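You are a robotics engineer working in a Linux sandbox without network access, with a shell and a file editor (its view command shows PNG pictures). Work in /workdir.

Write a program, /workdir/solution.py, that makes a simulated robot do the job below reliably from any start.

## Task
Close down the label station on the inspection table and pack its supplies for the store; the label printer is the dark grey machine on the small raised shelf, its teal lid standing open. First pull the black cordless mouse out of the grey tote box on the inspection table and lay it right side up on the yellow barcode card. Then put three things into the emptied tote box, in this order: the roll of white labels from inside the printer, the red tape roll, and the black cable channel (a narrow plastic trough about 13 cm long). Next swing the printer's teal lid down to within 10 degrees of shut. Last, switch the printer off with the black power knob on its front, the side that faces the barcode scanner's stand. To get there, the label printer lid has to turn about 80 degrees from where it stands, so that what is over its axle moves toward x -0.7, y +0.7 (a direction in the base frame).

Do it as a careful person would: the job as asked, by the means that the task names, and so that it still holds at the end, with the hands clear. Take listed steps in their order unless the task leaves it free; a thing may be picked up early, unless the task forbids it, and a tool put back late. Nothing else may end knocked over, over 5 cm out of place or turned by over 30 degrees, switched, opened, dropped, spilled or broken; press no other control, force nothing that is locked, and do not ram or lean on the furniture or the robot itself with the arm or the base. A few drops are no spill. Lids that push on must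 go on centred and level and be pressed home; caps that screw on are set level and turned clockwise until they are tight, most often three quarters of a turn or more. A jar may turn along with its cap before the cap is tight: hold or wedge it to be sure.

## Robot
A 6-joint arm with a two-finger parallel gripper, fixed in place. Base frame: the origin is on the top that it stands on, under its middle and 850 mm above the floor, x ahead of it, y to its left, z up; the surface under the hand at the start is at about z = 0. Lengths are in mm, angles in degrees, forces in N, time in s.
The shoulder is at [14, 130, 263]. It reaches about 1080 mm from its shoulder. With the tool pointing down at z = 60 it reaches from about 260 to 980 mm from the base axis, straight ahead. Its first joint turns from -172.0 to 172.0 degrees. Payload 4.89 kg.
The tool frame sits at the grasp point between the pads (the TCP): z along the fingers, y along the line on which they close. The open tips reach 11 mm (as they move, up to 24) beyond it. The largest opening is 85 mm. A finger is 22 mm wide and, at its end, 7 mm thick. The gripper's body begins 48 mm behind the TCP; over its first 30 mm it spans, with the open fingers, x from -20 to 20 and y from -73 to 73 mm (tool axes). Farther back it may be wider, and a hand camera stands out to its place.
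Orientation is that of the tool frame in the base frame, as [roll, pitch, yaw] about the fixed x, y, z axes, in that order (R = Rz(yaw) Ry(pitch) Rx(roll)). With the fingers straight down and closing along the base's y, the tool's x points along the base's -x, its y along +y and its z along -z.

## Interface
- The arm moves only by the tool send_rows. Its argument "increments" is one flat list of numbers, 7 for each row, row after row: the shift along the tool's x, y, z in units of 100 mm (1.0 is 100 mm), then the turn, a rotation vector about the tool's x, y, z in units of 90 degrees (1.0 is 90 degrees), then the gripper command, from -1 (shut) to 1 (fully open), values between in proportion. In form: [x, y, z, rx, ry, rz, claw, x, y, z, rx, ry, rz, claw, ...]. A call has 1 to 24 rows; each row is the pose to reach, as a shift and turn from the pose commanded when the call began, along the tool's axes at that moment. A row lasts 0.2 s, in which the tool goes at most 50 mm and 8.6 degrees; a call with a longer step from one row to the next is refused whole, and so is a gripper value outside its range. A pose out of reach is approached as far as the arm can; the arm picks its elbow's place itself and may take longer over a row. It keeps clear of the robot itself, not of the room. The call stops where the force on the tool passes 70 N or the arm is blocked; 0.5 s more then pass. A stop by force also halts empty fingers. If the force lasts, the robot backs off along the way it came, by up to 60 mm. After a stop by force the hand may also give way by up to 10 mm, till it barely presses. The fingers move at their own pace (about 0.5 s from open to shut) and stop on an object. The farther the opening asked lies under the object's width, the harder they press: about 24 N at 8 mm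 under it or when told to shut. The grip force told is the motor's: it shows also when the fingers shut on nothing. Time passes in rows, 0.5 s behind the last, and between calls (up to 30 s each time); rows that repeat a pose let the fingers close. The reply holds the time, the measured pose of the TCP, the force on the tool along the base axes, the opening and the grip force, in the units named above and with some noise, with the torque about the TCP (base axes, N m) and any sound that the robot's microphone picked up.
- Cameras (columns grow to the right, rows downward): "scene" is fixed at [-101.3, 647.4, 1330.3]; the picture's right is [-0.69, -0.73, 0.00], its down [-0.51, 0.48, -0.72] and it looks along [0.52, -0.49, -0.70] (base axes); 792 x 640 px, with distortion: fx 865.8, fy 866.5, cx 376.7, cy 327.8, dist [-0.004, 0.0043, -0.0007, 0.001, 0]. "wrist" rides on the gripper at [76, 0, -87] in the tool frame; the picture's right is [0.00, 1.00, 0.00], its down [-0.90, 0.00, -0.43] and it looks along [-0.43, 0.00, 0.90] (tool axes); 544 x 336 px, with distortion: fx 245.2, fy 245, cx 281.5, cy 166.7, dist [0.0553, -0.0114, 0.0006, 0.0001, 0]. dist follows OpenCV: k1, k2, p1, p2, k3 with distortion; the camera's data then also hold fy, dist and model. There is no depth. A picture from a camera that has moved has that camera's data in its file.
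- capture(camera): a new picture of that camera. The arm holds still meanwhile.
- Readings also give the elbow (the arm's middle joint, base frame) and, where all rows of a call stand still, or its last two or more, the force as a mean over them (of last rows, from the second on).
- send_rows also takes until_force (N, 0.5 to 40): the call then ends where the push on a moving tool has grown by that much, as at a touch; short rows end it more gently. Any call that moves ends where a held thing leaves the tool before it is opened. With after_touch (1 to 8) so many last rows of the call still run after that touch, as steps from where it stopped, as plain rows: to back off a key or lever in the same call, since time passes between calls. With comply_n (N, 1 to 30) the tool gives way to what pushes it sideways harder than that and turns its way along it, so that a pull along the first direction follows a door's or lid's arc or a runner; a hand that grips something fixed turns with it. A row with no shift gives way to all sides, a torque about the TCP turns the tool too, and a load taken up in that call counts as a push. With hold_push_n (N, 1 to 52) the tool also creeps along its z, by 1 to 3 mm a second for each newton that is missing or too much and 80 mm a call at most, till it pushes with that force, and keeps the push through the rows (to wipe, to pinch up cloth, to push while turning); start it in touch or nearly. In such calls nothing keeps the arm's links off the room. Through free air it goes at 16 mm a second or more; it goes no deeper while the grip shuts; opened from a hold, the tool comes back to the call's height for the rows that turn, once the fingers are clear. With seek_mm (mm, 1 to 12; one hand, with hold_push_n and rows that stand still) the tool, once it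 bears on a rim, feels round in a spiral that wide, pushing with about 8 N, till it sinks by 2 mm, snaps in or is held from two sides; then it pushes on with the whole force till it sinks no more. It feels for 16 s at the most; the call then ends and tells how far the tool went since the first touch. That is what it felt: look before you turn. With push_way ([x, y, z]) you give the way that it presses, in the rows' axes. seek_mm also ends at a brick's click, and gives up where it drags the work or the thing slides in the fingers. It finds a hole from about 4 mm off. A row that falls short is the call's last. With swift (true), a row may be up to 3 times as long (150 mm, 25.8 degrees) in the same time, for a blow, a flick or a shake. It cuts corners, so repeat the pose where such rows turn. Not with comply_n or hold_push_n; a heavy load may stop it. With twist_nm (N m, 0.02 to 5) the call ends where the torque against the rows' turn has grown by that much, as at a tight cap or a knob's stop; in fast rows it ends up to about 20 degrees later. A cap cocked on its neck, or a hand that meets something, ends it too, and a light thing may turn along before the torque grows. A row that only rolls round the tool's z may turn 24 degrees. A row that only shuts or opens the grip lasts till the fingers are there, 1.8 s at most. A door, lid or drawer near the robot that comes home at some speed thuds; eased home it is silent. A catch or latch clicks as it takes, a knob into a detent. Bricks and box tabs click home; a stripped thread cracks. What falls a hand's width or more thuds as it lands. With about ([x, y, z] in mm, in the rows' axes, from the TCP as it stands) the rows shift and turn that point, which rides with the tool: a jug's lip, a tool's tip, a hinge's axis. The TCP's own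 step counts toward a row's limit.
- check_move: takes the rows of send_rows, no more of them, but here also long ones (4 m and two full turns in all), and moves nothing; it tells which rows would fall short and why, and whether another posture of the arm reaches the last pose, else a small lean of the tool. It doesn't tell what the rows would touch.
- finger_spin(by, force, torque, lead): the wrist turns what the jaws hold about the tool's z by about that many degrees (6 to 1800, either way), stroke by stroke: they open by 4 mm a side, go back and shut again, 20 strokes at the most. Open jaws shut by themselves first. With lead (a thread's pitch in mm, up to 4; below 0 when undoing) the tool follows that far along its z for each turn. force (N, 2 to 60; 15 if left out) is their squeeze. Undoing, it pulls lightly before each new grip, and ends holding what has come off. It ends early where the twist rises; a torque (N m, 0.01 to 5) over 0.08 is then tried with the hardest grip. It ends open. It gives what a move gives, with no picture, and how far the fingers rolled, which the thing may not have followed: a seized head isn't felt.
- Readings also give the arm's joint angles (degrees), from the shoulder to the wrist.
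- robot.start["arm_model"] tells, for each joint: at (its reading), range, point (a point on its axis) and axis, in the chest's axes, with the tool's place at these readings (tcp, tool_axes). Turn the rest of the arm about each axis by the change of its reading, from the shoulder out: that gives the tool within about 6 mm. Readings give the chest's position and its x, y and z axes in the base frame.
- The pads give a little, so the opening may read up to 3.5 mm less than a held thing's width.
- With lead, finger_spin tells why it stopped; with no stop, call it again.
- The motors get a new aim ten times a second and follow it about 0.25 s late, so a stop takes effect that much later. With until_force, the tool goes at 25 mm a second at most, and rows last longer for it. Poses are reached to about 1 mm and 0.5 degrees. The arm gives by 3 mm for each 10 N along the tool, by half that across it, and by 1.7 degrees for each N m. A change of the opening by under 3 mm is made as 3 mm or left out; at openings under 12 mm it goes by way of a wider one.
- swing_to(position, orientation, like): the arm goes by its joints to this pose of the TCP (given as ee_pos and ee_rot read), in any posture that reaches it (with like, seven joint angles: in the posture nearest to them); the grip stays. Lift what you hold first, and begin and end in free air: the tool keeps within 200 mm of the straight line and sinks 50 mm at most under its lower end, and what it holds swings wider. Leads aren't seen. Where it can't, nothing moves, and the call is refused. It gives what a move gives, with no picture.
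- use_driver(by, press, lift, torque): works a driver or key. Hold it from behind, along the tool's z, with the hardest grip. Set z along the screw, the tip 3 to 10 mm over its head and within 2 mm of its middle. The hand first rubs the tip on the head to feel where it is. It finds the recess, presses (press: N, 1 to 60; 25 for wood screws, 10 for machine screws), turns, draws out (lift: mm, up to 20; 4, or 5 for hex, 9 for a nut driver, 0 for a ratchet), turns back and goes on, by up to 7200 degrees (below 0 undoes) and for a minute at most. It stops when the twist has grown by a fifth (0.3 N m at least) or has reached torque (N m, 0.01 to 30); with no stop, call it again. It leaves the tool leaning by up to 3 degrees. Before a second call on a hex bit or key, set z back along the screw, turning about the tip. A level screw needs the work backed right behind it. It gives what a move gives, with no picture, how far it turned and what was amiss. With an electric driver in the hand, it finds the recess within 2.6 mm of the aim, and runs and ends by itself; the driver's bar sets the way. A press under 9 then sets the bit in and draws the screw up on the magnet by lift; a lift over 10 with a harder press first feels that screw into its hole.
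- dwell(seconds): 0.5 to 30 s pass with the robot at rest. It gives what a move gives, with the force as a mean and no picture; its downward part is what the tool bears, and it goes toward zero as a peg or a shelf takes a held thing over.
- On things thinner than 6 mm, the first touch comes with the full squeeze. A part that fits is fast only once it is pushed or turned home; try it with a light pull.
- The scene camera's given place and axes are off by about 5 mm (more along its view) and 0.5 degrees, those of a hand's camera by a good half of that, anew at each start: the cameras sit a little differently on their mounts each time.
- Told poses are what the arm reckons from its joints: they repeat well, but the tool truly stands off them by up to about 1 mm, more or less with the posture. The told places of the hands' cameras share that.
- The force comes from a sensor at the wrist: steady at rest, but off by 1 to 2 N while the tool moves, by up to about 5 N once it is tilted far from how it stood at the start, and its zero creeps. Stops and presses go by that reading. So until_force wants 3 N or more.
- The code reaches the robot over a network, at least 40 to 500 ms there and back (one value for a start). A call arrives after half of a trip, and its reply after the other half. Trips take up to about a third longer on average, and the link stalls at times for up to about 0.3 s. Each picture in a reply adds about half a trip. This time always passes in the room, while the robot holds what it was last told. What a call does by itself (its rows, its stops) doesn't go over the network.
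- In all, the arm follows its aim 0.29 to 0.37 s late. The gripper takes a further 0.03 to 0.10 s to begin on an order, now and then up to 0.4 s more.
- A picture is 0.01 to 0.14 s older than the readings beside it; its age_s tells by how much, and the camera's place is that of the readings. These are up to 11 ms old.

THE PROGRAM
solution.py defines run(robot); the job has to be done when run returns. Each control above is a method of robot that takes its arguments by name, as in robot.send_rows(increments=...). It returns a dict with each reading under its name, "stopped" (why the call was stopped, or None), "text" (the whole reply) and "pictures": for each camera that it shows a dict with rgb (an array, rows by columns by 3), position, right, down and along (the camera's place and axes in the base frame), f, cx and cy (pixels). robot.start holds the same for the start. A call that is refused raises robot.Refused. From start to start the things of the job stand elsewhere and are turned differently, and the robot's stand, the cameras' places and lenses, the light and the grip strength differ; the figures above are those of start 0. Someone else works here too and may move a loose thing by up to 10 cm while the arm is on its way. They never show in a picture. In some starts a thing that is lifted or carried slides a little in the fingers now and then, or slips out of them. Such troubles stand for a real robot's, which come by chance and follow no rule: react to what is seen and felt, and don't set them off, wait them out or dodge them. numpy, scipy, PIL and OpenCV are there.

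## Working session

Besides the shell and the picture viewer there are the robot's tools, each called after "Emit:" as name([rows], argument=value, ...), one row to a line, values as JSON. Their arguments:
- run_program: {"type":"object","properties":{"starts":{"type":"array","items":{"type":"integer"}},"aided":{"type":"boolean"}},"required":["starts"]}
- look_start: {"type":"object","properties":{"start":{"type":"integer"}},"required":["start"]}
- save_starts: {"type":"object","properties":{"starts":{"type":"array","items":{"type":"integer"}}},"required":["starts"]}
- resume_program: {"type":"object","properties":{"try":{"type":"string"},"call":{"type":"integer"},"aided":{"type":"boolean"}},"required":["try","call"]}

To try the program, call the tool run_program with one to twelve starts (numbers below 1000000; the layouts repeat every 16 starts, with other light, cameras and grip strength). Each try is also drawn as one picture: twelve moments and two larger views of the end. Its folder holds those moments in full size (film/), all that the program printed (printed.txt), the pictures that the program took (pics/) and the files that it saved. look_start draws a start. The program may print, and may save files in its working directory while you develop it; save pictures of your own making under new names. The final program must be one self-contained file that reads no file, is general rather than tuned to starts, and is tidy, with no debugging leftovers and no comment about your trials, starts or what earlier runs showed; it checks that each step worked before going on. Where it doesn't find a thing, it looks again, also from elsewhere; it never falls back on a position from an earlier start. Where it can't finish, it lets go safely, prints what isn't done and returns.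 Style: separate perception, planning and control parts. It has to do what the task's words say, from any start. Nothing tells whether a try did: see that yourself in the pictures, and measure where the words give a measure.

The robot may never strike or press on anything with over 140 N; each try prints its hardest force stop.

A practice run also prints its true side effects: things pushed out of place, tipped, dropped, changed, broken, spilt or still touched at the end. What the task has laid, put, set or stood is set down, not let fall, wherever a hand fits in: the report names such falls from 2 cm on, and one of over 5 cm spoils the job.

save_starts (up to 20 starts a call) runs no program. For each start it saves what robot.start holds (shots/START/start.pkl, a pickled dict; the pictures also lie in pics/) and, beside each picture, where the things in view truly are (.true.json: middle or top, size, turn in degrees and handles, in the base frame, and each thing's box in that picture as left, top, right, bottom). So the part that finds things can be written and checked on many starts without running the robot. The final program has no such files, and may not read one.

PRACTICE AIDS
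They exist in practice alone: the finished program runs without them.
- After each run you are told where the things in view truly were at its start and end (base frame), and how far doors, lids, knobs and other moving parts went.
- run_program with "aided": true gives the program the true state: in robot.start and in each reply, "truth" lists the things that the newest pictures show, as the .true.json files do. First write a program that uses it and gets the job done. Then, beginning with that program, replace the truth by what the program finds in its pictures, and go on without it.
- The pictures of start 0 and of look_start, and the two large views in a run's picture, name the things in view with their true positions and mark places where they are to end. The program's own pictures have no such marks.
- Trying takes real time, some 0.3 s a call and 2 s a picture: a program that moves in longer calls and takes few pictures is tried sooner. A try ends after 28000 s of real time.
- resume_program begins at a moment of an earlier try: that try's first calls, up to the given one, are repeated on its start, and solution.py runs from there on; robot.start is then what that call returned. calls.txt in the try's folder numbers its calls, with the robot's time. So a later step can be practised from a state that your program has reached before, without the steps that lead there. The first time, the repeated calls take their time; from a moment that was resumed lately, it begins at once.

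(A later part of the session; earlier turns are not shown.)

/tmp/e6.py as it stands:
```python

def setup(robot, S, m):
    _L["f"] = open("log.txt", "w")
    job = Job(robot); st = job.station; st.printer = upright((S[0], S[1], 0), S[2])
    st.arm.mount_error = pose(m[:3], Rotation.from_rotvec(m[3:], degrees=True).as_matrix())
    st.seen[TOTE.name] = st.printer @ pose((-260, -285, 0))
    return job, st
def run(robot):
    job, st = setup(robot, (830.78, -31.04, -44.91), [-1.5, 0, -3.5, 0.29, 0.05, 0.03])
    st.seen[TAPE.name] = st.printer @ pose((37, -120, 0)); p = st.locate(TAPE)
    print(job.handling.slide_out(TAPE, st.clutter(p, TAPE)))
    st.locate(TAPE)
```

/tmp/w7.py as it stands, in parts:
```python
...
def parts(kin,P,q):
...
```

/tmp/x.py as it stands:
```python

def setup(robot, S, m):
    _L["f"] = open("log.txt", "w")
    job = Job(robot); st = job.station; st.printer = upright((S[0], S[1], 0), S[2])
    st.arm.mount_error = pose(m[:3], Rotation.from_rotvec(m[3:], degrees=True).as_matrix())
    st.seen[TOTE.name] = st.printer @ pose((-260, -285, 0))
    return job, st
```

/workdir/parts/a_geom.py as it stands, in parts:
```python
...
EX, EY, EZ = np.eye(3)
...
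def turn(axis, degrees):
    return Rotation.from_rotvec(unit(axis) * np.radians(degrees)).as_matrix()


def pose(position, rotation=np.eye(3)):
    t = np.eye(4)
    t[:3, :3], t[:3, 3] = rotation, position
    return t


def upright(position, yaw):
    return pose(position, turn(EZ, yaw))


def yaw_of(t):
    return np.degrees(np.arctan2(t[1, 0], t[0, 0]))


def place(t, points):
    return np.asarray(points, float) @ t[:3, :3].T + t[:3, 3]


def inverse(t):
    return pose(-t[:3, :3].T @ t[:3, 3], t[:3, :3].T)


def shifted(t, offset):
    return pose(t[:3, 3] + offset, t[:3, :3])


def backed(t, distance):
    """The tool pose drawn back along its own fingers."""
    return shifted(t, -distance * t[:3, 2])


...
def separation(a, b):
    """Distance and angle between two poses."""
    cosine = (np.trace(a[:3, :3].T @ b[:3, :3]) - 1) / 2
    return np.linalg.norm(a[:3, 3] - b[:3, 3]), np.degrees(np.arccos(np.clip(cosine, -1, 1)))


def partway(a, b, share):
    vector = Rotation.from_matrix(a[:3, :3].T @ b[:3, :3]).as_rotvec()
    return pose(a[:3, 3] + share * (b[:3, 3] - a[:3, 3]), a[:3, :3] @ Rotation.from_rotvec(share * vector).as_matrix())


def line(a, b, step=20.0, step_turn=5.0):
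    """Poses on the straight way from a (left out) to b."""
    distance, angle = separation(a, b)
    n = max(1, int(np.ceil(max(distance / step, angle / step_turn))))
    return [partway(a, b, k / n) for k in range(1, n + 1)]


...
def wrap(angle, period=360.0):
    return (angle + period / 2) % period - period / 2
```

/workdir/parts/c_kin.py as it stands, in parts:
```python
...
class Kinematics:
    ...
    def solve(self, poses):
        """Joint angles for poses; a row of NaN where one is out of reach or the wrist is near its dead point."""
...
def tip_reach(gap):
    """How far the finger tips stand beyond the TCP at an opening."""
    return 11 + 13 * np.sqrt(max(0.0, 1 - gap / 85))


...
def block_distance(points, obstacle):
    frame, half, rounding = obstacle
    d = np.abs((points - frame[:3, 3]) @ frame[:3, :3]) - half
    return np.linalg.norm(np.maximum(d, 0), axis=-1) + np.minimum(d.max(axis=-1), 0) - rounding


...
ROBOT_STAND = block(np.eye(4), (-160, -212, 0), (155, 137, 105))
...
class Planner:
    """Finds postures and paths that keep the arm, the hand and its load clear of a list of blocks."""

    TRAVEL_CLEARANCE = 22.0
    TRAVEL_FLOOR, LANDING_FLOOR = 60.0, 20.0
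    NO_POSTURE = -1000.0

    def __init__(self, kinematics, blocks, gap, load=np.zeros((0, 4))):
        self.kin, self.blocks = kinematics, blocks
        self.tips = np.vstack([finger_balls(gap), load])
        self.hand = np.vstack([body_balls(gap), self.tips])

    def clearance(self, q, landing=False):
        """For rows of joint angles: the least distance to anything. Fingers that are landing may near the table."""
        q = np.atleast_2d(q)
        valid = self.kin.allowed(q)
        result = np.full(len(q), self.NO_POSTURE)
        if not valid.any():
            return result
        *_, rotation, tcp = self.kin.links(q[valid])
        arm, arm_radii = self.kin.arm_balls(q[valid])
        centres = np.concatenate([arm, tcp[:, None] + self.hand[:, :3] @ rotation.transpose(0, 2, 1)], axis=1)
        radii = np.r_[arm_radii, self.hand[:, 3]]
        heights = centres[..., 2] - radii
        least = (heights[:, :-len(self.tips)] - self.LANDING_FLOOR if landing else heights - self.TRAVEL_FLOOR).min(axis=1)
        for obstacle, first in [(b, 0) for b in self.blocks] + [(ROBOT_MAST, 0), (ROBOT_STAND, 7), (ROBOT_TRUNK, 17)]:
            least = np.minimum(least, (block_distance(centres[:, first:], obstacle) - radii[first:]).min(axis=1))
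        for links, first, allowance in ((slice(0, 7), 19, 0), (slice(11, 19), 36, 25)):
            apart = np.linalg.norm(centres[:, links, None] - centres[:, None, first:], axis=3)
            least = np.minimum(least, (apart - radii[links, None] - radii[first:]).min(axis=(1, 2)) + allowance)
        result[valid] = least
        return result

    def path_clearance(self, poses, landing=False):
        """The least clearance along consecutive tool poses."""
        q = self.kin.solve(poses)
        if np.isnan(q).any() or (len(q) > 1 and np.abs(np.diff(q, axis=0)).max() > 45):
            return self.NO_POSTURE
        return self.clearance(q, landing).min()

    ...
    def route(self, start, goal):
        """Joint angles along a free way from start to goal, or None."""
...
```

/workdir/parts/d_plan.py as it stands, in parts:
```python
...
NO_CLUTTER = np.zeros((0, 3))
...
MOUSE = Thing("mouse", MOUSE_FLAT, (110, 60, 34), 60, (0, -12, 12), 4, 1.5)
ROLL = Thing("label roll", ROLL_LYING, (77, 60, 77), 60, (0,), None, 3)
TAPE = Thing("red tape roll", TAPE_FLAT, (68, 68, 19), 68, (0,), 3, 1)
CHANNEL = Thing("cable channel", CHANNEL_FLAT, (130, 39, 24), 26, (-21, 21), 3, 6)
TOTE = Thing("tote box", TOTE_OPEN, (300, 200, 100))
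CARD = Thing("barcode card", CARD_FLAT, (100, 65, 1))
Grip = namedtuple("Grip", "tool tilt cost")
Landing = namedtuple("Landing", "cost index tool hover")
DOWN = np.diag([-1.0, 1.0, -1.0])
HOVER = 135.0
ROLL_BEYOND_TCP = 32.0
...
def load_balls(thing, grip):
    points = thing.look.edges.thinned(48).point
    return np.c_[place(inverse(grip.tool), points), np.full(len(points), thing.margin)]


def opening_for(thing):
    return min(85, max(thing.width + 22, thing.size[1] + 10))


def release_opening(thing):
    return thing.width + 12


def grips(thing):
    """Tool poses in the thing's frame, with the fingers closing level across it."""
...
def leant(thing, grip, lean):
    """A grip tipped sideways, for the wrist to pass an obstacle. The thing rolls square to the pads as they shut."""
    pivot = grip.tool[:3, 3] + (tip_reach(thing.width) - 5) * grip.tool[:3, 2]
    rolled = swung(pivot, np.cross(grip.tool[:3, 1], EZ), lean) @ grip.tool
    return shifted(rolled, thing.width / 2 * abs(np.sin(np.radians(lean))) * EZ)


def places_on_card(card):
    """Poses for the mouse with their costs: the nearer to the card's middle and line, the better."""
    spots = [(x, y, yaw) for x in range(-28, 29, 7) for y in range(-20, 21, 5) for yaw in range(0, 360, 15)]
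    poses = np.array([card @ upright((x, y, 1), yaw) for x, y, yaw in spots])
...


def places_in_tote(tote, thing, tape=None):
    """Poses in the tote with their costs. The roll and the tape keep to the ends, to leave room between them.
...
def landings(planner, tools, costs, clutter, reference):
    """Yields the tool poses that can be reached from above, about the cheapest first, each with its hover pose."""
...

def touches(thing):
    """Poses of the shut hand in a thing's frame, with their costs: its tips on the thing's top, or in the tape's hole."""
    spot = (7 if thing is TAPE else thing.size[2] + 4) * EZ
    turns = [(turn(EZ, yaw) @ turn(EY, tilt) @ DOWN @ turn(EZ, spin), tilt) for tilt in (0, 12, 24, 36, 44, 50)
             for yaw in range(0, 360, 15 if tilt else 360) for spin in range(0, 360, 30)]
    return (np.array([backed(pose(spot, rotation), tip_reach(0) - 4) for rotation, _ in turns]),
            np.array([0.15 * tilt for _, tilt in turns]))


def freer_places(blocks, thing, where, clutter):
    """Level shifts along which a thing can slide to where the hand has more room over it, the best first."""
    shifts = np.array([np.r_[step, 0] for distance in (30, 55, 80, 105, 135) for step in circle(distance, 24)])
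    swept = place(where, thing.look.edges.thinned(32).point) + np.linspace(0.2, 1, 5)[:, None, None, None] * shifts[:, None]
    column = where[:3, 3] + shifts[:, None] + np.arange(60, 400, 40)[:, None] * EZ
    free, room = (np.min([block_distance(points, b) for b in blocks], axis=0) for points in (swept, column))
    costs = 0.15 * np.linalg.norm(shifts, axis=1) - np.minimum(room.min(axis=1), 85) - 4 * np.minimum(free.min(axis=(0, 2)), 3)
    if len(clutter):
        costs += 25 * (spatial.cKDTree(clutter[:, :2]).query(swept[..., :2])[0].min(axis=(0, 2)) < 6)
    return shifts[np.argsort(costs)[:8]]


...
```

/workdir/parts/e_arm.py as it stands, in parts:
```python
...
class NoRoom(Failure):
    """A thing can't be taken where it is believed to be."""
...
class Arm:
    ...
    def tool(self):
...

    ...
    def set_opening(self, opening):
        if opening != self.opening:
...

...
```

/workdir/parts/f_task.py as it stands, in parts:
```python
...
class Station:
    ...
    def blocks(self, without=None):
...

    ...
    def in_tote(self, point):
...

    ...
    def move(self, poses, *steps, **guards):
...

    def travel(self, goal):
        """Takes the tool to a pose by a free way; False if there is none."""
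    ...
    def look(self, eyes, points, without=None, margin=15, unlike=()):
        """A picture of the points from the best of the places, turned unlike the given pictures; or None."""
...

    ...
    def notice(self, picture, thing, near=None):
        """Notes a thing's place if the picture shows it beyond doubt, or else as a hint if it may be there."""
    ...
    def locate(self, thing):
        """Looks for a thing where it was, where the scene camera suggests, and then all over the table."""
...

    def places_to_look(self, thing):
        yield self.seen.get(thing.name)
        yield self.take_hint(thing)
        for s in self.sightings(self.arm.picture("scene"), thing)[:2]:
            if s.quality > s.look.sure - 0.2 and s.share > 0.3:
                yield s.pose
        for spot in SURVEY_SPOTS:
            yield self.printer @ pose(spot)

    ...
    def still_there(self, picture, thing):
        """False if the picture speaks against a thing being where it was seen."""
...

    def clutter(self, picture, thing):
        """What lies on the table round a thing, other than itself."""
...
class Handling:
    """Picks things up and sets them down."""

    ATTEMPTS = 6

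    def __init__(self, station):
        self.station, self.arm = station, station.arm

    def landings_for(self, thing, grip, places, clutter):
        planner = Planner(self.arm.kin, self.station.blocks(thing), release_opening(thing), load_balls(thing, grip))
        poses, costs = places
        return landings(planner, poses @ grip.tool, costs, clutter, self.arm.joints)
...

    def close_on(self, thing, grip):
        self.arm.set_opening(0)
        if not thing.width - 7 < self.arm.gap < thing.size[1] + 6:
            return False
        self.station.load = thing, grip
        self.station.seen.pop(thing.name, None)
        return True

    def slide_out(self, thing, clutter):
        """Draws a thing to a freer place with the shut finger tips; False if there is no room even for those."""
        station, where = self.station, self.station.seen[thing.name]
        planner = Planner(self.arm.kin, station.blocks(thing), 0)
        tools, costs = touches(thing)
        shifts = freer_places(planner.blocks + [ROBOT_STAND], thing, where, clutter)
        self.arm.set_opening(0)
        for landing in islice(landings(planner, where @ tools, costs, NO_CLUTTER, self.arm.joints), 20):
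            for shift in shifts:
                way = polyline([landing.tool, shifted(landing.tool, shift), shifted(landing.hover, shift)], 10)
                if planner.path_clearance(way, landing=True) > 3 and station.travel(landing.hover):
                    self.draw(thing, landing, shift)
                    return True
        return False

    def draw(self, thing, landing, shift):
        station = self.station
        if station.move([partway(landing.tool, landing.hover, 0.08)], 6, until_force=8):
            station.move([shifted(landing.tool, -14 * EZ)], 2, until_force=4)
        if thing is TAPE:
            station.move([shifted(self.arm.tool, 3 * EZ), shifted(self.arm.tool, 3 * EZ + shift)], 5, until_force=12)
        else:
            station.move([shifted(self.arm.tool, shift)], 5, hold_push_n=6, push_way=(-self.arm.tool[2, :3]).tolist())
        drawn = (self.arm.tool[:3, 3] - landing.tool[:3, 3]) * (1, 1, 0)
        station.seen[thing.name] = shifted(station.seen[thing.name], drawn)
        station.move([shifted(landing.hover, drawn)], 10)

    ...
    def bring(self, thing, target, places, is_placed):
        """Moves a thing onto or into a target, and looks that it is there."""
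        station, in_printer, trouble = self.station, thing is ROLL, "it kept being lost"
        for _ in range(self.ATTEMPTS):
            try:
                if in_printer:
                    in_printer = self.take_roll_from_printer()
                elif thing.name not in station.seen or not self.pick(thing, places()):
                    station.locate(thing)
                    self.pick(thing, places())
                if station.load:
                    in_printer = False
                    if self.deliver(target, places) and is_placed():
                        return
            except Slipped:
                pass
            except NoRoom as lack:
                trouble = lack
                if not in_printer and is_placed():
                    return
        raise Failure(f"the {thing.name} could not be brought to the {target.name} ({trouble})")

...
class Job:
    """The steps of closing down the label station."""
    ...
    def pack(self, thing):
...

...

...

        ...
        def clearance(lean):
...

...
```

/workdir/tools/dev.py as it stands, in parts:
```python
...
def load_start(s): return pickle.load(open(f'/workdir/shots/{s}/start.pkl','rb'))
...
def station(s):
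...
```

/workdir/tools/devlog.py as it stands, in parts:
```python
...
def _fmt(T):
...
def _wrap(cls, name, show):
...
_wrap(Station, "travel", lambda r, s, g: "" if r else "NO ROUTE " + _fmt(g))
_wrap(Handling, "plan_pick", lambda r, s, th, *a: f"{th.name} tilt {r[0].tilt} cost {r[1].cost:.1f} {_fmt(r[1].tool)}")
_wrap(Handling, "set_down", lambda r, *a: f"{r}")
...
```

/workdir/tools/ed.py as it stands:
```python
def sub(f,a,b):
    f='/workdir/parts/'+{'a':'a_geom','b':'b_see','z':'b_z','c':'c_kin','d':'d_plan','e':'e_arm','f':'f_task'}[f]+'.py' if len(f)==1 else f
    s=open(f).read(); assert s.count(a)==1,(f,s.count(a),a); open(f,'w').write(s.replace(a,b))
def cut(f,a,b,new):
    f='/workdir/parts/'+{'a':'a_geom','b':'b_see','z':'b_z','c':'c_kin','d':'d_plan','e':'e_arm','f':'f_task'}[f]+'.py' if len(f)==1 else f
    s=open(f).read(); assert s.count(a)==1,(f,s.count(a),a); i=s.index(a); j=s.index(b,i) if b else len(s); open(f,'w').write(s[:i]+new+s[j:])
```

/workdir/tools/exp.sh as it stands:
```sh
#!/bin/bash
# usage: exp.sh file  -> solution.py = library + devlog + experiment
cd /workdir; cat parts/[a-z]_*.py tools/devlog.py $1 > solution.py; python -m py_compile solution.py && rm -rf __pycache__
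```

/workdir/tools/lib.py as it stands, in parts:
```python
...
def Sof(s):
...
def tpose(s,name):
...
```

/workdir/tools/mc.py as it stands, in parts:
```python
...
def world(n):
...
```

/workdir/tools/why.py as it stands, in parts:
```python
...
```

Emit:
resume_program(try="013_start45", call=71)

```text
start 45: the program ran to its end; ended at 223 s after 5 calls; force stops 0; side effects: none; picture: runs/016_start45/film.png
truly, at the start (base frame, mm): cordless mouse middle [445.0, -50.0, 21.0], turned 135.0 degrees; route card middle [565.0, -407.0, 0.0], turned 105.0 degrees; label roll middle [831.0, -32.0, 324.0], turned -135.0 degrees; order 4107 tote box top [445.0, -50.0, 4.0], turned 135.0 degrees; tape roll middle [680.0, -162.0, 10.0], turned -59.0 degrees; cable channel middle [856.0, -250.0, 12.0], turned -169.0 degrees; label printer lid middle [856.0, -57.0, 493.0], turned to 85.0 degrees (shut 0.0, open 85.0); label printer power switch middle [667.0, 33.0, 240.0], turned to 90.0 degrees (shut 0.0, open 90.0)
truly, at the end (base frame, mm): cordless mouse middle [566.0, -407.0, 18.0], turned -165.0 degrees; route card middle [565.0, -407.0, 0.0], turned 105.0 degrees; label roll middle [505.0, -110.0, 44.0], turned -133.0 degrees; order 4107 tote box top [445.0, -50.0, 4.0], turned 135.0 degrees; tape roll middle [772.0, -143.0, 10.0], turned -60.0 degrees; cable channel middle [856.0, -250.0, 12.0], turned -169.0 degrees; label printer lid middle [856.0, -57.0, 493.0], turned to 85.0 degrees (shut 0.0, open 85.0); label printer power switch middle [667.0, 33.0, 240.0], turned to 90.0 degrees (shut 0.0, open 90.0); parts bin middle [898.0, -50.0, 55.0], turned -125.0 degrees; label printer print button middle [656.0, 16.0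, 315.0], slid to -0.0 (shut 0.0, open 5.0); harness branch middle [473.0, -504.0, 9.0]; tote box middle [445.0, -50.0, 50.0], turned 135.0 degrees
truly, parts that move: label printer lid turns from 0 (shut) to 85 (open) degrees: 85 at the start, 85 to 85 on the way, 85 at the end; label printer power switch turns from 0 (shut) to 90 (open) degrees: 90 at the start, 90 to 90 on the way, 90 at the end; label printer print button slides from 0 (shut) to 5 (open) mm: -0 at the start, -0 to -0 on the way, -0 at the end; grey holder clamp turns from 0 (shut) to 90 (open) degrees: 0 at the start, 0 to 0 on the way, 0 at the end; blue holder clamp turns from 0 (shut) to 90 (open) degrees: 0 at the start, 0 to 0 on the way, 0 at the end
False
```

```bash
cd /workdir; cut -c1-230 runs/016_start45/log.txt | tail -18
```

```text
[1] _send t=218 n=3  (102.8,-241.5,172.6|40,t46) err=0.4 F=[0.4, 0.0, 0.4] gap=85.1   0.0s
[2] picture wrist eye (174.7,-257.2,266.6|-32,t37) 0.0s
[2] sightings red tape roll (37.1,-120.5,0.0|-1,t0)1.00/1.0 (37.0,-120.5,0.0|33,t0)1.00/1.0 (35.7,-121.8,0.0|11,t0)1.00/1.0 0.1s
[2] sightings barcode card  0.0s
[2] sightings cable channel (172.7,-138.2,0.0|56,t0)0.94/1.0 (-429.8,-32.0,0.0|-0,t0)0.70/0.4 (199.1,-102.2,0.0|50,t0)0.38/0.7 0.3s
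[2] clutter 122 0.0s
[3] _send t=221 n=3  (102.6,-241.5,172.9|40,t46) err=0.3 F=[0.6, -0.3, 0.4] gap=0.0   0.0s
[4] _send t=223 n=3  (102.7,-241.4,172.9|40,t46) err=0.4 F=[0.2, -0.1, 0.7] gap=0.0   0.0s
[5] picture wrist eye (175.0,-256.8,266.6|-31,t38) 0.0s
[5] sightings red tape roll (37.0,-120.5,0.0|0,t0)1.00/1.0 (36.8,-120.6,0.0|-14,t0)1.00/1.0 (13.3,-167.8,0.0|-27,t0)0.14/0.6 0.1s
[5] sightings barcode card  0.0s
```

```bash
cd /workdir; cat > /tmp/w8.py <<'E'
import sys;sys.path.insert(0,'/workdir/tools');sys.path.insert(0,'/tmp')
from mc import *
from w7 import parts
job,st,S=world(13);T=st.seen[TAPE.name]=S@pose((37,-120,0));kin=job.arm.kin
P=Planner(kin,st.blocks(TAPE),0);tools,costs=touches(TAPE);tools=T@tools;q=kin.solve(tools);c=P.clearance(q,True)
for i,b in enumerate(P.blocks): print(i,place(inverse(S),b[0][:3,3]).round(),b[1].round(),end='; ')
print()
for k in np.argsort(-c)[:14]:
    z=inverse(S)[:3,:3]@tools[k][:3,2];x=inverse(S)[:3,:3]@tools[k][:3,0]
    print(round(c[k]),'tilt',round(costs[k]/.15),'bear',round(np.degrees(np.arctan2(z[1],z[0]))),'x',x.round(1),q[k].round(),parts(kin,P,q[k]),round(P.path_clearance([backed(tools[k],HOVER)])),round(P.path_clearance(line(tools[k],backed(tools[k],HOVER)),True)))
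print(place(pose((0,0,0),inverse(S)[:3,:3]),freer_places(P.blocks,TAPE,T,NO_CLUTTER)).round())
E
python /tmp/w8.py
```

```text
0 [-193.  324.  660.] [ 12. 276. 158.]; 1 [-165.  290.  655.] [ 20. 170. 115.]; 2 [-130.  185.  650.] [ 23.  23. 650.]; 3 [-130. -646. 1098.] [ 23. 854. 202.]; 4 [-72.  -5. 190.] [156. 172.  11.]; 5 [-40.   4. 168.] [105. 164.  12.]; 6 [-36.   0. 243.] [115. 138.  43.]; 7 [-115.    0.  330.] [ 24. 126.  38.]; 8 [-158.  -90.  315.] [ 8. 16. 16.]; 9 [  0.  40. 302.] [50.  4. 22.]; 10 [  0. -40. 302.] [50.  4. 22.]; 11 [82. 60. 65.] [112.  90.  65.]; 12 [-239. -502.   12.] [23. 24. 12.]; 13 [-239. -506.    2.] [33. 14.  2.]; 14 [-240. -464.   30.] [19. 10. 30.]; 15 [-212. -464.   18.] [12. 10. 18.]; 16 [-450.   52.  192.] [67. 42. 86.]; 17 [-430.   65.   10.] [55. 55. 10.]; 18 [ 71.   0. 469.] [ 80. 141.   4.]; 19 [ 13.   0. 540.] [  4. 141.  55.]; 20 [ 20. 137. 466.] [78.  4. 55.]; 21 [  20. -137.  466.] [78.  4. 55.]; 22 [ 41.   0. 567.] [24. 54.  8.]; 23 [-260. -380.   50.] [151.   6.  50.]; 24 [-260. -191.   50.] [151.   6.  50.]; 25 [-404. -285.   50.] [  6. 101.  50.]; 26 [-116. -285.   50.] [  6. 101.  50.]; 27 [-260. -286.   21.] [48. 23. 10.]; 28 [ 172. -136.   12.] [60. 15.  7.]; 
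3 tilt 36 bear 165 x [ 0.8 -0.2 -0.6] [ -29.   65.   50.   84.   72. -154.] [('b5', (3, 42)), ('b6', (7, 24)), ('b28', (8, 38))] -1000 -1000
1 tilt 36 bear 150 x [ 0.7 -0.4 -0.6] [ -31.   61.   60.   94.   66. -142.] [('b5', (1, 42)), ('b28', (8, 38)), ('b4', (10, 32))] 31 -7
1 tilt 36 bear 90 x [-0.  -0.8 -0.6] [-34.  50.  97. 155.  55. -77.] [('b5', (1, 39)), ('b4', (14, 33)), ('b6', (50, 39))] 39 -4
1 tilt 36 bear 120 x [ 0.4 -0.7 -0.6] [ -34.   54.   81.  121.   56. -113.] [('b5', (1, 42)), ('b4', (2, 32)), ('b28', (44, 38))] 26 -14
1 tilt 36 bear 75 x [-0.2 -0.8 -0.6] [-33.  50. 102. 170.  58. -58.] [('b5', (1, 42)), ('b4', (11, 33)), ('b23', (34, 20))] 32 -8
1 tilt 36 bear 105 x [ 0.2 -0.8 -0.6] [-35.  51.  89. 137.  54. -96.] [('b5', (1, 39)), ('b4', (11, 33)), ('b6', (49, 39))] 33 -8
1 tilt 36 bear 60 x [-0.4 -0.7 -0.6] [-31.  51. 105. 183.  65. -40.] [('b4', (1, 32)), ('b5', (1, 39)), ('b23', (10, 20))] 15 -14
1 tilt 36 bear 150 x [ 0.4 -0.8 -0.5] [ -31.   61.   60.   94.   66. -112.] [('b5', (8, 42)), ('b4', (10, 32)), ('b28', (27, 38))] 18 4
1 tilt 36 bear 105 x [-0.3 -0.8 -0.5] [-35.  51.  89. 137.  54. -66.] [('b5', (2, 42)), ('b4', (11, 33)), ('b28', (39, 47))] 32 -8
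1 tilt 36 bear 105 x [ 0.7 -0.5 -0.5] [ -35.   51.   89.  137.   54. -126.] [('b5', (2, 39)), ('b4', (11, 33)), ('b28', (41, 38))] 20 -2
1 tilt 36 bear 165 x [ 0.5 -0.7 -0.5] [ -29.   65.   50.   84.   72. -124.] [('b6', (7, 24)), ('b5', (9, 42)), ('b28', (14, 38))] -1000 -1000
1 tilt 36 bear 60 x [-0.8 -0.4 -0.5] [-31.  51. 105. 183.  65. -10.] [('b4', (1, 32)), ('b5', (2, 42)), ('b23', (10, 20))] 3 -11
1 tilt 36 bear 90 x [ 0.5 -0.7 -0.5] [ -34.   50.   97.  155.   55. -107.] [('b5', (2, 39)), ('b4', (14, 33)), ('b6', (51, 39))] 30 -3
1 tilt 36 bear 90 x [-0.5 -0.7 -0.5] [-34.  50.  97. 155.  55. -47.] [('b5', (2, 42)), ('b4', (14, 33)), ('b28', (49, 46))] 30 -3
[[  -0. -135.    0.]
 [ -35. -130.    0.]
 [  35. -130.    0.]
 [  68. -117.    0.]
 [ -68. -117.    0.]
 [  -0. -105.    0.]
 [ -27. -101.    0.]
 [  27. -101.    0.]]
```

```bash
cd /workdir; python - <<'E'
import sys;sys.path.insert(0,'tools')
from ed import *
sub('c','''    TRAVEL_CLEARANCE = 22.0
    TRAVEL_FLOOR, LANDING_FLOOR = 60.0, 20.0
    NO_POSTURE = -1000.0

    def __init__(self, kinematics, blocks, gap, load=np.zeros((0, 4))):
        self.kin, self.blocks = kinematics, blocks
''','''    TRAVEL_CLEARANCE, TRAVEL_FLOOR = 22.0, 60.0
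    NO_POSTURE = -1000.0

    def __init__(self, kinematics, blocks, gap, load=np.zeros((0, 4)), landing_floor=20.0):
        self.kin, self.blocks, self.landing_floor = kinematics, blocks, landing_floor
''')
sub('c','self.LANDING_FLOOR','self.landing_floor')
sub('f','planner = Planner(self.arm.kin, station.blocks(thing), 0)','planner = Planner(self.arm.kin, station.blocks(thing), 0, landing_floor=2)')
sub('d','(0, 12, 24, 36, 44, 50)','(0, 12, 24, 34, 42, 48, 54)')
E
sed -i 's/st.blocks(TAPE),0)/st.blocks(TAPE),0,landing_floor=2)/' /tmp/w8.py; python /tmp/w8.py | sed -n 2,9p
```

```text
15 tilt 42 bear 150 x [ 0.3 -0.8 -0.6] [ -32.   64.   55.   86.   63. -115.] [('b28', (17, 38)), ('b5', (20, 42)), ('b4', (28, 33))] 37 20
15 tilt 42 bear 135 x [ 0.1 -0.8 -0.6] [ -34.   59.   68.  100.   56. -102.] [('b5', (16, 42)), ('b4', (20, 32)), ('b28', (26, 47))] 37 12
13 tilt 42 bear 105 x [ 0.6 -0.5 -0.6] [ -36.   53.   90.  136.   48. -129.] [('b5', (13, 39)), ('b4', (29, 33)), ('b28', (37, 38))] 38 13
13 tilt 42 bear 75 x [-0.6 -0.5 -0.6] [-35.  52. 103. 176.  53. -28.] [('b5', (13, 42)), ('b26', (14, 24)), ('b23', (21, 20))] 38 13
12 tilt 42 bear 90 x [ 0.5 -0.6 -0.6] [ -36.   52.   98.  157.   49. -108.] [('b5', (12, 39)), ('b4', (31, 39)), ('b26', (44, 24))] 38 11
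12 tilt 42 bear 90 x [-0.5 -0.6 -0.6] [-36.  52.  98. 157.  49. -48.] [('b5', (12, 42)), ('b4', (31, 42)), ('b26', (44, 24))] 38 11
11 tilt 48 bear 135 x [-0.1  0.8  0.6] [-35.  62.  64.  93.  53.  74.] [('b5', (12, 38)), ('b28', (16, 51)), ('b4', (20, 38))] 27 12
11 tilt 48 bear 120 x [0.1 0.8 0.6] [-37.  57.  78. 112.  46.  89.] [('b5', (11, 38)), ('b28', (15, 51)), ('b4', (20, 38))] 27 6
```

```bash
cd /workdir; python - <<'E'
import sys;sys.path.insert(0,'tools')
from ed import *
cut('d','def touches(thing):','def freer_places','''def touches(thing):
    """Poses of the shut hand in a thing's frame, with their costs: its tips on the thing's top, or in its hollow."""
    spots = {TAPE.name: [(0, 0, 7)], CHANNEL.name: [(0, 0, 10), (42, 0, 10), (-42, 0, 10)]}.get(thing.name, [(0, 0, 38)])
    options = [(spot, tilt, turn(EZ, yaw) @ turn(EY, tilt) @ DOWN @ turn(EZ, spin)) for tilt in (0, 12, 24, 34, 42, 48, 54)
               for yaw in range(0, 360, 15 if tilt else 360) for spin in range(0, 360, 30) for spot in spots]
    return (np.array([backed(pose(spot, rotation), tip_reach(0) - 4) for spot, _, rotation in options]),
            np.array([0.15 * tilt + 0.05 * abs(spot[0]) for spot, tilt, _ in options]))


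''')
cut('f','    ATTEMPTS = 6','    def close_on','''    ATTEMPTS = 8
    AWKWARD, NO_LANDING = 22.0, 500.0

    def __init__(self, station):
        self.station, self.arm = station, station.arm

    def landings_for(self, thing, grip, places, clutter):
        planner = Planner(self.arm.kin, self.station.blocks(thing), release_opening(thing), load_balls(thing, grip))
        poses, costs = places
        return landings(planner, poses @ grip.tool, costs, clutter, self.arm.joints)

    def plan_pick(self, thing, places, clutter):
        """The grip that is best both for taking the thing and for setting it down, or None."""
        options = [(k, grip, lean) for k, grip in enumerate(grips(thing)) for lean in (0, 4, -4, 8, -8)]
        planner = Planner(self.arm.kin, self.station.blocks(thing), opening_for(thing))
        tools = self.station.seen[thing.name] @ np.array([leant(thing, grip, lean) for _, grip, lean in options])
        costs = np.array([grip.cost + 0.025 * thing.width * abs(lean) for _, grip, lean in options])
        best, least, later = None, np.inf, {}
        for landing in landings(planner, tools, costs, clutter, self.arm.joints):
            if landing.cost + min(later.values(), default=0) > least + 3:
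                break
            number, grip, _ = options[landing.index]
            kind = number if thing.look.period else grip.tilt
            if kind not in later:
                onward = next(self.landings_for(thing, grip, places, NO_CLUTTER), None)
                later[kind] = onward.cost if onward else self.NO_LANDING
            if landing.cost + later[kind] < least:
                least = landing.cost + later[kind]
                best = Pick(grip, landing, landing.cost > self.AWKWARD or later[kind] == self.NO_LANDING)
        return best

    def fetch(self, thing, places, missed_before):
        """Takes a thing where it was last seen, or else looks for it. One that lies awkwardly is slid clear first."""
        station = self.station
        if thing.name in station.seen and self.pick(thing, places(), insist=False):
            return
        picture = station.locate_with_holder(thing)
        for _ in range(2):
            plan = self.plan_pick(thing, places(), NO_CLUTTER)
            if (plan and not plan.awkward and not missed_before) or not self.slide_out(thing, station.clutter(picture, thing)):
                break
            picture, missed_before = station.locate_with_holder(thing), False
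        self.pick(thing, places(), insist=True)

    def pick(self, thing, places, insist):
        """Takes a thing from where it rests; False if it was not there, lies awkwardly or the grip missed."""
        station = self.station
        self.arm.set_opening(opening_for(thing))
        plan = self.plan_pick(thing, places, NO_CLUTTER)
        if plan and plan.awkward and not insist:
            return False
        for _ in range(4):
            if not plan or not station.travel(plan.landing.hover):
                break
            picture = self.arm.picture("wrist")
            moved_tote = not station.still_there(picture, TOTE)
            if moved_tote:
                station.locate(TOTE)
            before = station.seen[thing.name][:3, 3]
            if moved_tote or not station.notice(picture, thing, before):
                return False
            if np.linalg.norm(station.seen[thing.name][:3, 3] - before) > 25:
                return False
            plan = self.plan_pick(thing, places, station.clutter(picture, thing))
            if plan and np.all(np.less(separation(self.arm.tool, plan.landing.hover), (15, 8))):
                break
        if plan and station.travel(plan.landing.hover):
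            return self.take(thing, plan.grip, plan.landing)
        if insist:
            raise NoRoom("the hand has no room to take it")
        return False

    def take(self, thing, grip, landing):
        station = self.station
        if station.move([landing.tool], 6, until_force=8) and self.close_on(thing, grip):
            station.move([shifted(landing.tool, 4 * EZ), partway(landing.tool, landing.hover, 0.25)], 5)
            station.move([landing.hover], 15)
            return True
        self.arm.set_opening(opening_for(thing))
        station.move([landing.hover], 10)
        return False

''')
sub('d','''Landing = namedtuple("Landing", "cost index tool hover")
''','''Landing = namedtuple("Landing", "cost index tool hover")
Pick = namedtuple("Pick", "grip landing awkward")
''')
sub('f','''        for _ in range(self.ATTEMPTS):''','''        for attempt in range(self.ATTEMPTS):''')
sub('f','''                elif thing.name not in station.seen or not self.pick(thing, places()):
                    station.locate(thing)
                    self.pick(thing, places())
''','''                else:
                    self.fetch(thing, places, missed_before=attempt in (3, 5))
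''')
sub('f','''    def places_to_look(self, thing):''','''    def locate_with_holder(self, thing):
        """Looks for a thing, and measures the tote anew if the thing is in there."""
        picture = self.locate(thing)
        if self.in_tote(self.seen[thing.name][:3, 3]):
            self.locate(TOTE)
        return picture

    def places_to_look(self, thing):''')
sub('f','''        station, where = self.station, self.station.seen[thing.name]
        planner = Planner(self.arm.kin, station.blocks(thing), 0, l''','''        station, where = self.station, self.station.seen[thing.name]
        if thing is ROLL:
            return False
        planner = Planner(self.arm.kin, station.blocks(thing), 0, l''')
sub('f','''        if station.move([partway(landing.tool, landing.hover, 0.08)], 6, until_force=8):
            station.move([shifted(landing.tool, -14 * EZ)], 2, until_force=4)
''','''        if station.move([partway(landing.tool, landing.hover, 0.08)], 6, until_force=8):
            station.move([landing.tool, shifted(landing.tool, -14 * EZ)], 2, until_force=4)
''')
sub('tools/devlog.py','''f"{th.name} tilt {r[0].tilt} cost {r[1].cost:.1f} {_fmt(r[1].tool)}")''','''f"{th.name} tilt {r[0].tilt} cost {r[1].cost:.1f} {_fmt(r[1].tool)} {r[2]}" if r else "None")
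_wrap(Handling, "slide_out", lambda r, s, th, *a: f"{th.name} {r}")''')
E
cat > tools/mc.py <<'E'
import sys,pickle;sys.path.insert(0,'/workdir/tools')
from lib import *
import lib
class Stub:
    def __init__(s,n): s.start=dev.load_start(n)
def world(n):
    job=Job(Stub(n));st=job.station;S=st.printer=Sof(n)
    st.seen={TOTE.name:S@pose((-260,-285,0)),CARD.name:tpose(n,'route card'),TAPE.name:tpose(n,'tape roll'),CHANNEL.name:tpose(n,'cable channel'),MOUSE.name:tpose(n,'cordless mouse')}
    return job,st,S
def samples(n,thing,k):
    job,st,S=world(n);rng=np.random.default_rng(n);out=[];T0=st.seen[thing.name];tote=st.seen[TOTE.name]
    if thing is not MOUSE: st.seen[MOUSE.name]=st.seen[CARD.name].copy();st.seen[ROLL.name]=tote@upright((84,0,4),0)
    if thing is CHANNEL: st.seen[TAPE.name]=tote@upright((-84,0,4),0)
    pts=thing.look.edges.point
    while len(out)<k:
        r,a=rng.uniform(50,100),rng.uniform(0,6.283);T=upright(T0[:3,3]+(r*np.cos(a),r*np.sin(a),0),yaw_of(T0)+rng.uniform(-15,15))
        if min(block_distance(place(T,pts),b).min() for b in st.blocks(thing)+[ROBOT_STAND])>0 and (thing is MOUSE)==st.in_tote(T[:3,3]): out.append(T)
    return job,st,S,out
if __name__=='__main__':
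  for n in map(int,sys.argv[1:]):
    for thing in (MOUSE,TAPE,CHANNEL):
        job,st,S,Ts=samples(n,thing,5 if thing is MOUSE else 14);bad=[];H=job.handling;ok=0
        job.arm.set_opening=lambda g:job.arm.reading.update(finger_gap=g)
        st.travel=lambda goal:st.planner().route(job.arm.joints,job.arm.kin.solve(goal)[0]) is not None
        def draw(th,l,sh): st.seen[th.name]=shifted(st.seen[th.name],sh);bad.append(f't{np.degrees(np.arccos(-l.tool[2,2])):.0f}s{np.linalg.norm(sh):.0f}')
        H.draw=draw
        places=places_on_card(st.seen[CARD.name]) if thing is MOUSE else places_in_tote(st.seen[TOTE.name],thing,st.seen[TAPE.name] if thing is CHANNEL else None)
        for T in Ts:
            st.seen[thing.name]=T;e=inverse(S)@T
            for k in range(3):
                p=H.plan_pick(thing,places,NO_CLUTTER)
                if p and not p.awkward: ok+=1;break
                if k==0: bad.append(f'| ({e[0,3]:.0f},{e[1,3]:.0f},{wrap(yaw_of(e),180):.0f})')
                if k==2 or not H.slide_out(thing,NO_CLUTTER): bad.append(f'AWK{p.landing.cost:.0f}' if p else 'FAIL');break
        print(n,thing.name[:5],f'{ok}/{len(Ts)}',*bad,flush=True)
E
cat /tmp/x.py - > /tmp/e6.py <<'E'
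def run(robot):
    job, st = setup(robot, (830.78, -31.04, -44.91), [-1.5, 0, -3.5, 0.29, 0.05, 0.03])
    st.seen[TAPE.name] = st.printer @ pose((-14, -199, 0)); st.seen[ROLL.name] = st.seen[TOTE.name] @ pose((84, 0, 4))
    job.pack(TAPE)
    p = st.locate(CHANNEL); print(job.handling.slide_out(CHANNEL, st.clutter(p, CHANNEL))); st.locate(CHANNEL)
E
tools/exp.sh /tmp/e6.py;  export OMP_NUM_THREADS=1; (nohup python tools/mc.py 8 13 0 3 6 14 2 7 11 1 4 5 9 10 12 15 > /tmp/d0.txt 2>&1 &)
```

```text
(no output)
```

Emit:
resume_program(try="013_start45", call=71)

```text
start 45: the program crashed; ended at 823 s after 184 calls; force stops 0; side effects: none; picture: runs/017_start45/film.png
truly, at the start (base frame, mm): cordless mouse middle [445.0, -50.0, 21.0], turned 135.0 degrees; route card middle [565.0, -407.0, 0.0], turned 105.0 degrees; label roll middle [831.0, -32.0, 324.0], turned -135.0 degrees; order 4107 tote box top [445.0, -50.0, 4.0], turned 135.0 degrees; tape roll middle [680.0, -162.0, 10.0], turned -59.0 degrees; cable channel middle [856.0, -250.0, 12.0], turned -169.0 degrees; label printer lid middle [856.0, -57.0, 493.0], turned to 85.0 degrees (shut 0.0, open 85.0); label printer power switch middle [667.0, 33.0, 240.0], turned to 90.0 degrees (shut 0.0, open 90.0)
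truly, at the end (base frame, mm): cordless mouse middle [566.0, -407.0, 18.0], turned -165.0 degrees; route card middle [565.0, -407.0, 0.0], turned 105.0 degrees; label roll middle [505.0, -110.0, 44.0], turned -133.0 degrees; order 4107 tote box top [445.0, -50.0, 4.0], turned 135.0 degrees; tape roll middle [773.0, -127.0, 10.0], turned -61.0 degrees; cable channel middle [856.0, -250.0, 12.0], turned -169.0 degrees; label printer lid middle [856.0, -57.0, 493.0], turned to 85.0 degrees (shut 0.0, open 85.0); label printer power switch middle [667.0, 33.0, 240.0], turned to 90.0 degrees (shut 0.0, open 90.0); label printer print button middle [656.0, 16.0, 315.0], slid to -0.0 (shut 0.0, open 5.0); parts bin middle [898.0, -50.0, 55.0], turned -125.0 degrees; tote box middle [445.0, -50.0, 50.0], turned 135.0 degrees; harness branch middle [473.0, -504.0, 9.0]
truly, parts that move: label printer lid turns from 0 (shut) to 85 (open) degrees: 85 at the start, 85 to 85 on the way, 85 at the end; label printer power switch turns from 0 (shut) to 90 (open) degrees: 90 at the start, 90 to 90 on the way, 90 at the end; label printer print button slides from 0 (shut) to 5 (open) mm: -0 at the start, -0 to -0 on the way, -0 at the end; blue holder clamp turns from 0 (shut) to 90 (open) degrees: 0 at the start, 0 to 0 on the way, 0 at the end; grey holder clamp turns from 0 (shut) to 90 (open) degrees: 0 at the start, 0 to 0 on the way, 0 at the end
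Traceback (most recent call last):
  File "solution.py", line 1772, in run
    job.pack(TAPE)
    ~~~~~~~~^^^^^^
  File "solution.py", line 1581, in pack
    self.handling.bring(thing, TOTE, places, lambda: self.is_packed(thing))
    ~~~~~~~~~~~~~~~~~~~^^^^^^^^^^^^^^^^^^^^^^^^^^^^^^^^^^^^^^^^^^^^^^^^^^^^
  File "solution.py", line 1524, in bring
    raise Failure(f"the {thing.name} could not be brought to the {target.name} ({trouble})")
<run_path>.Failure: the red tape roll could not be brought to the tote box (the hand has no room to take it)
```

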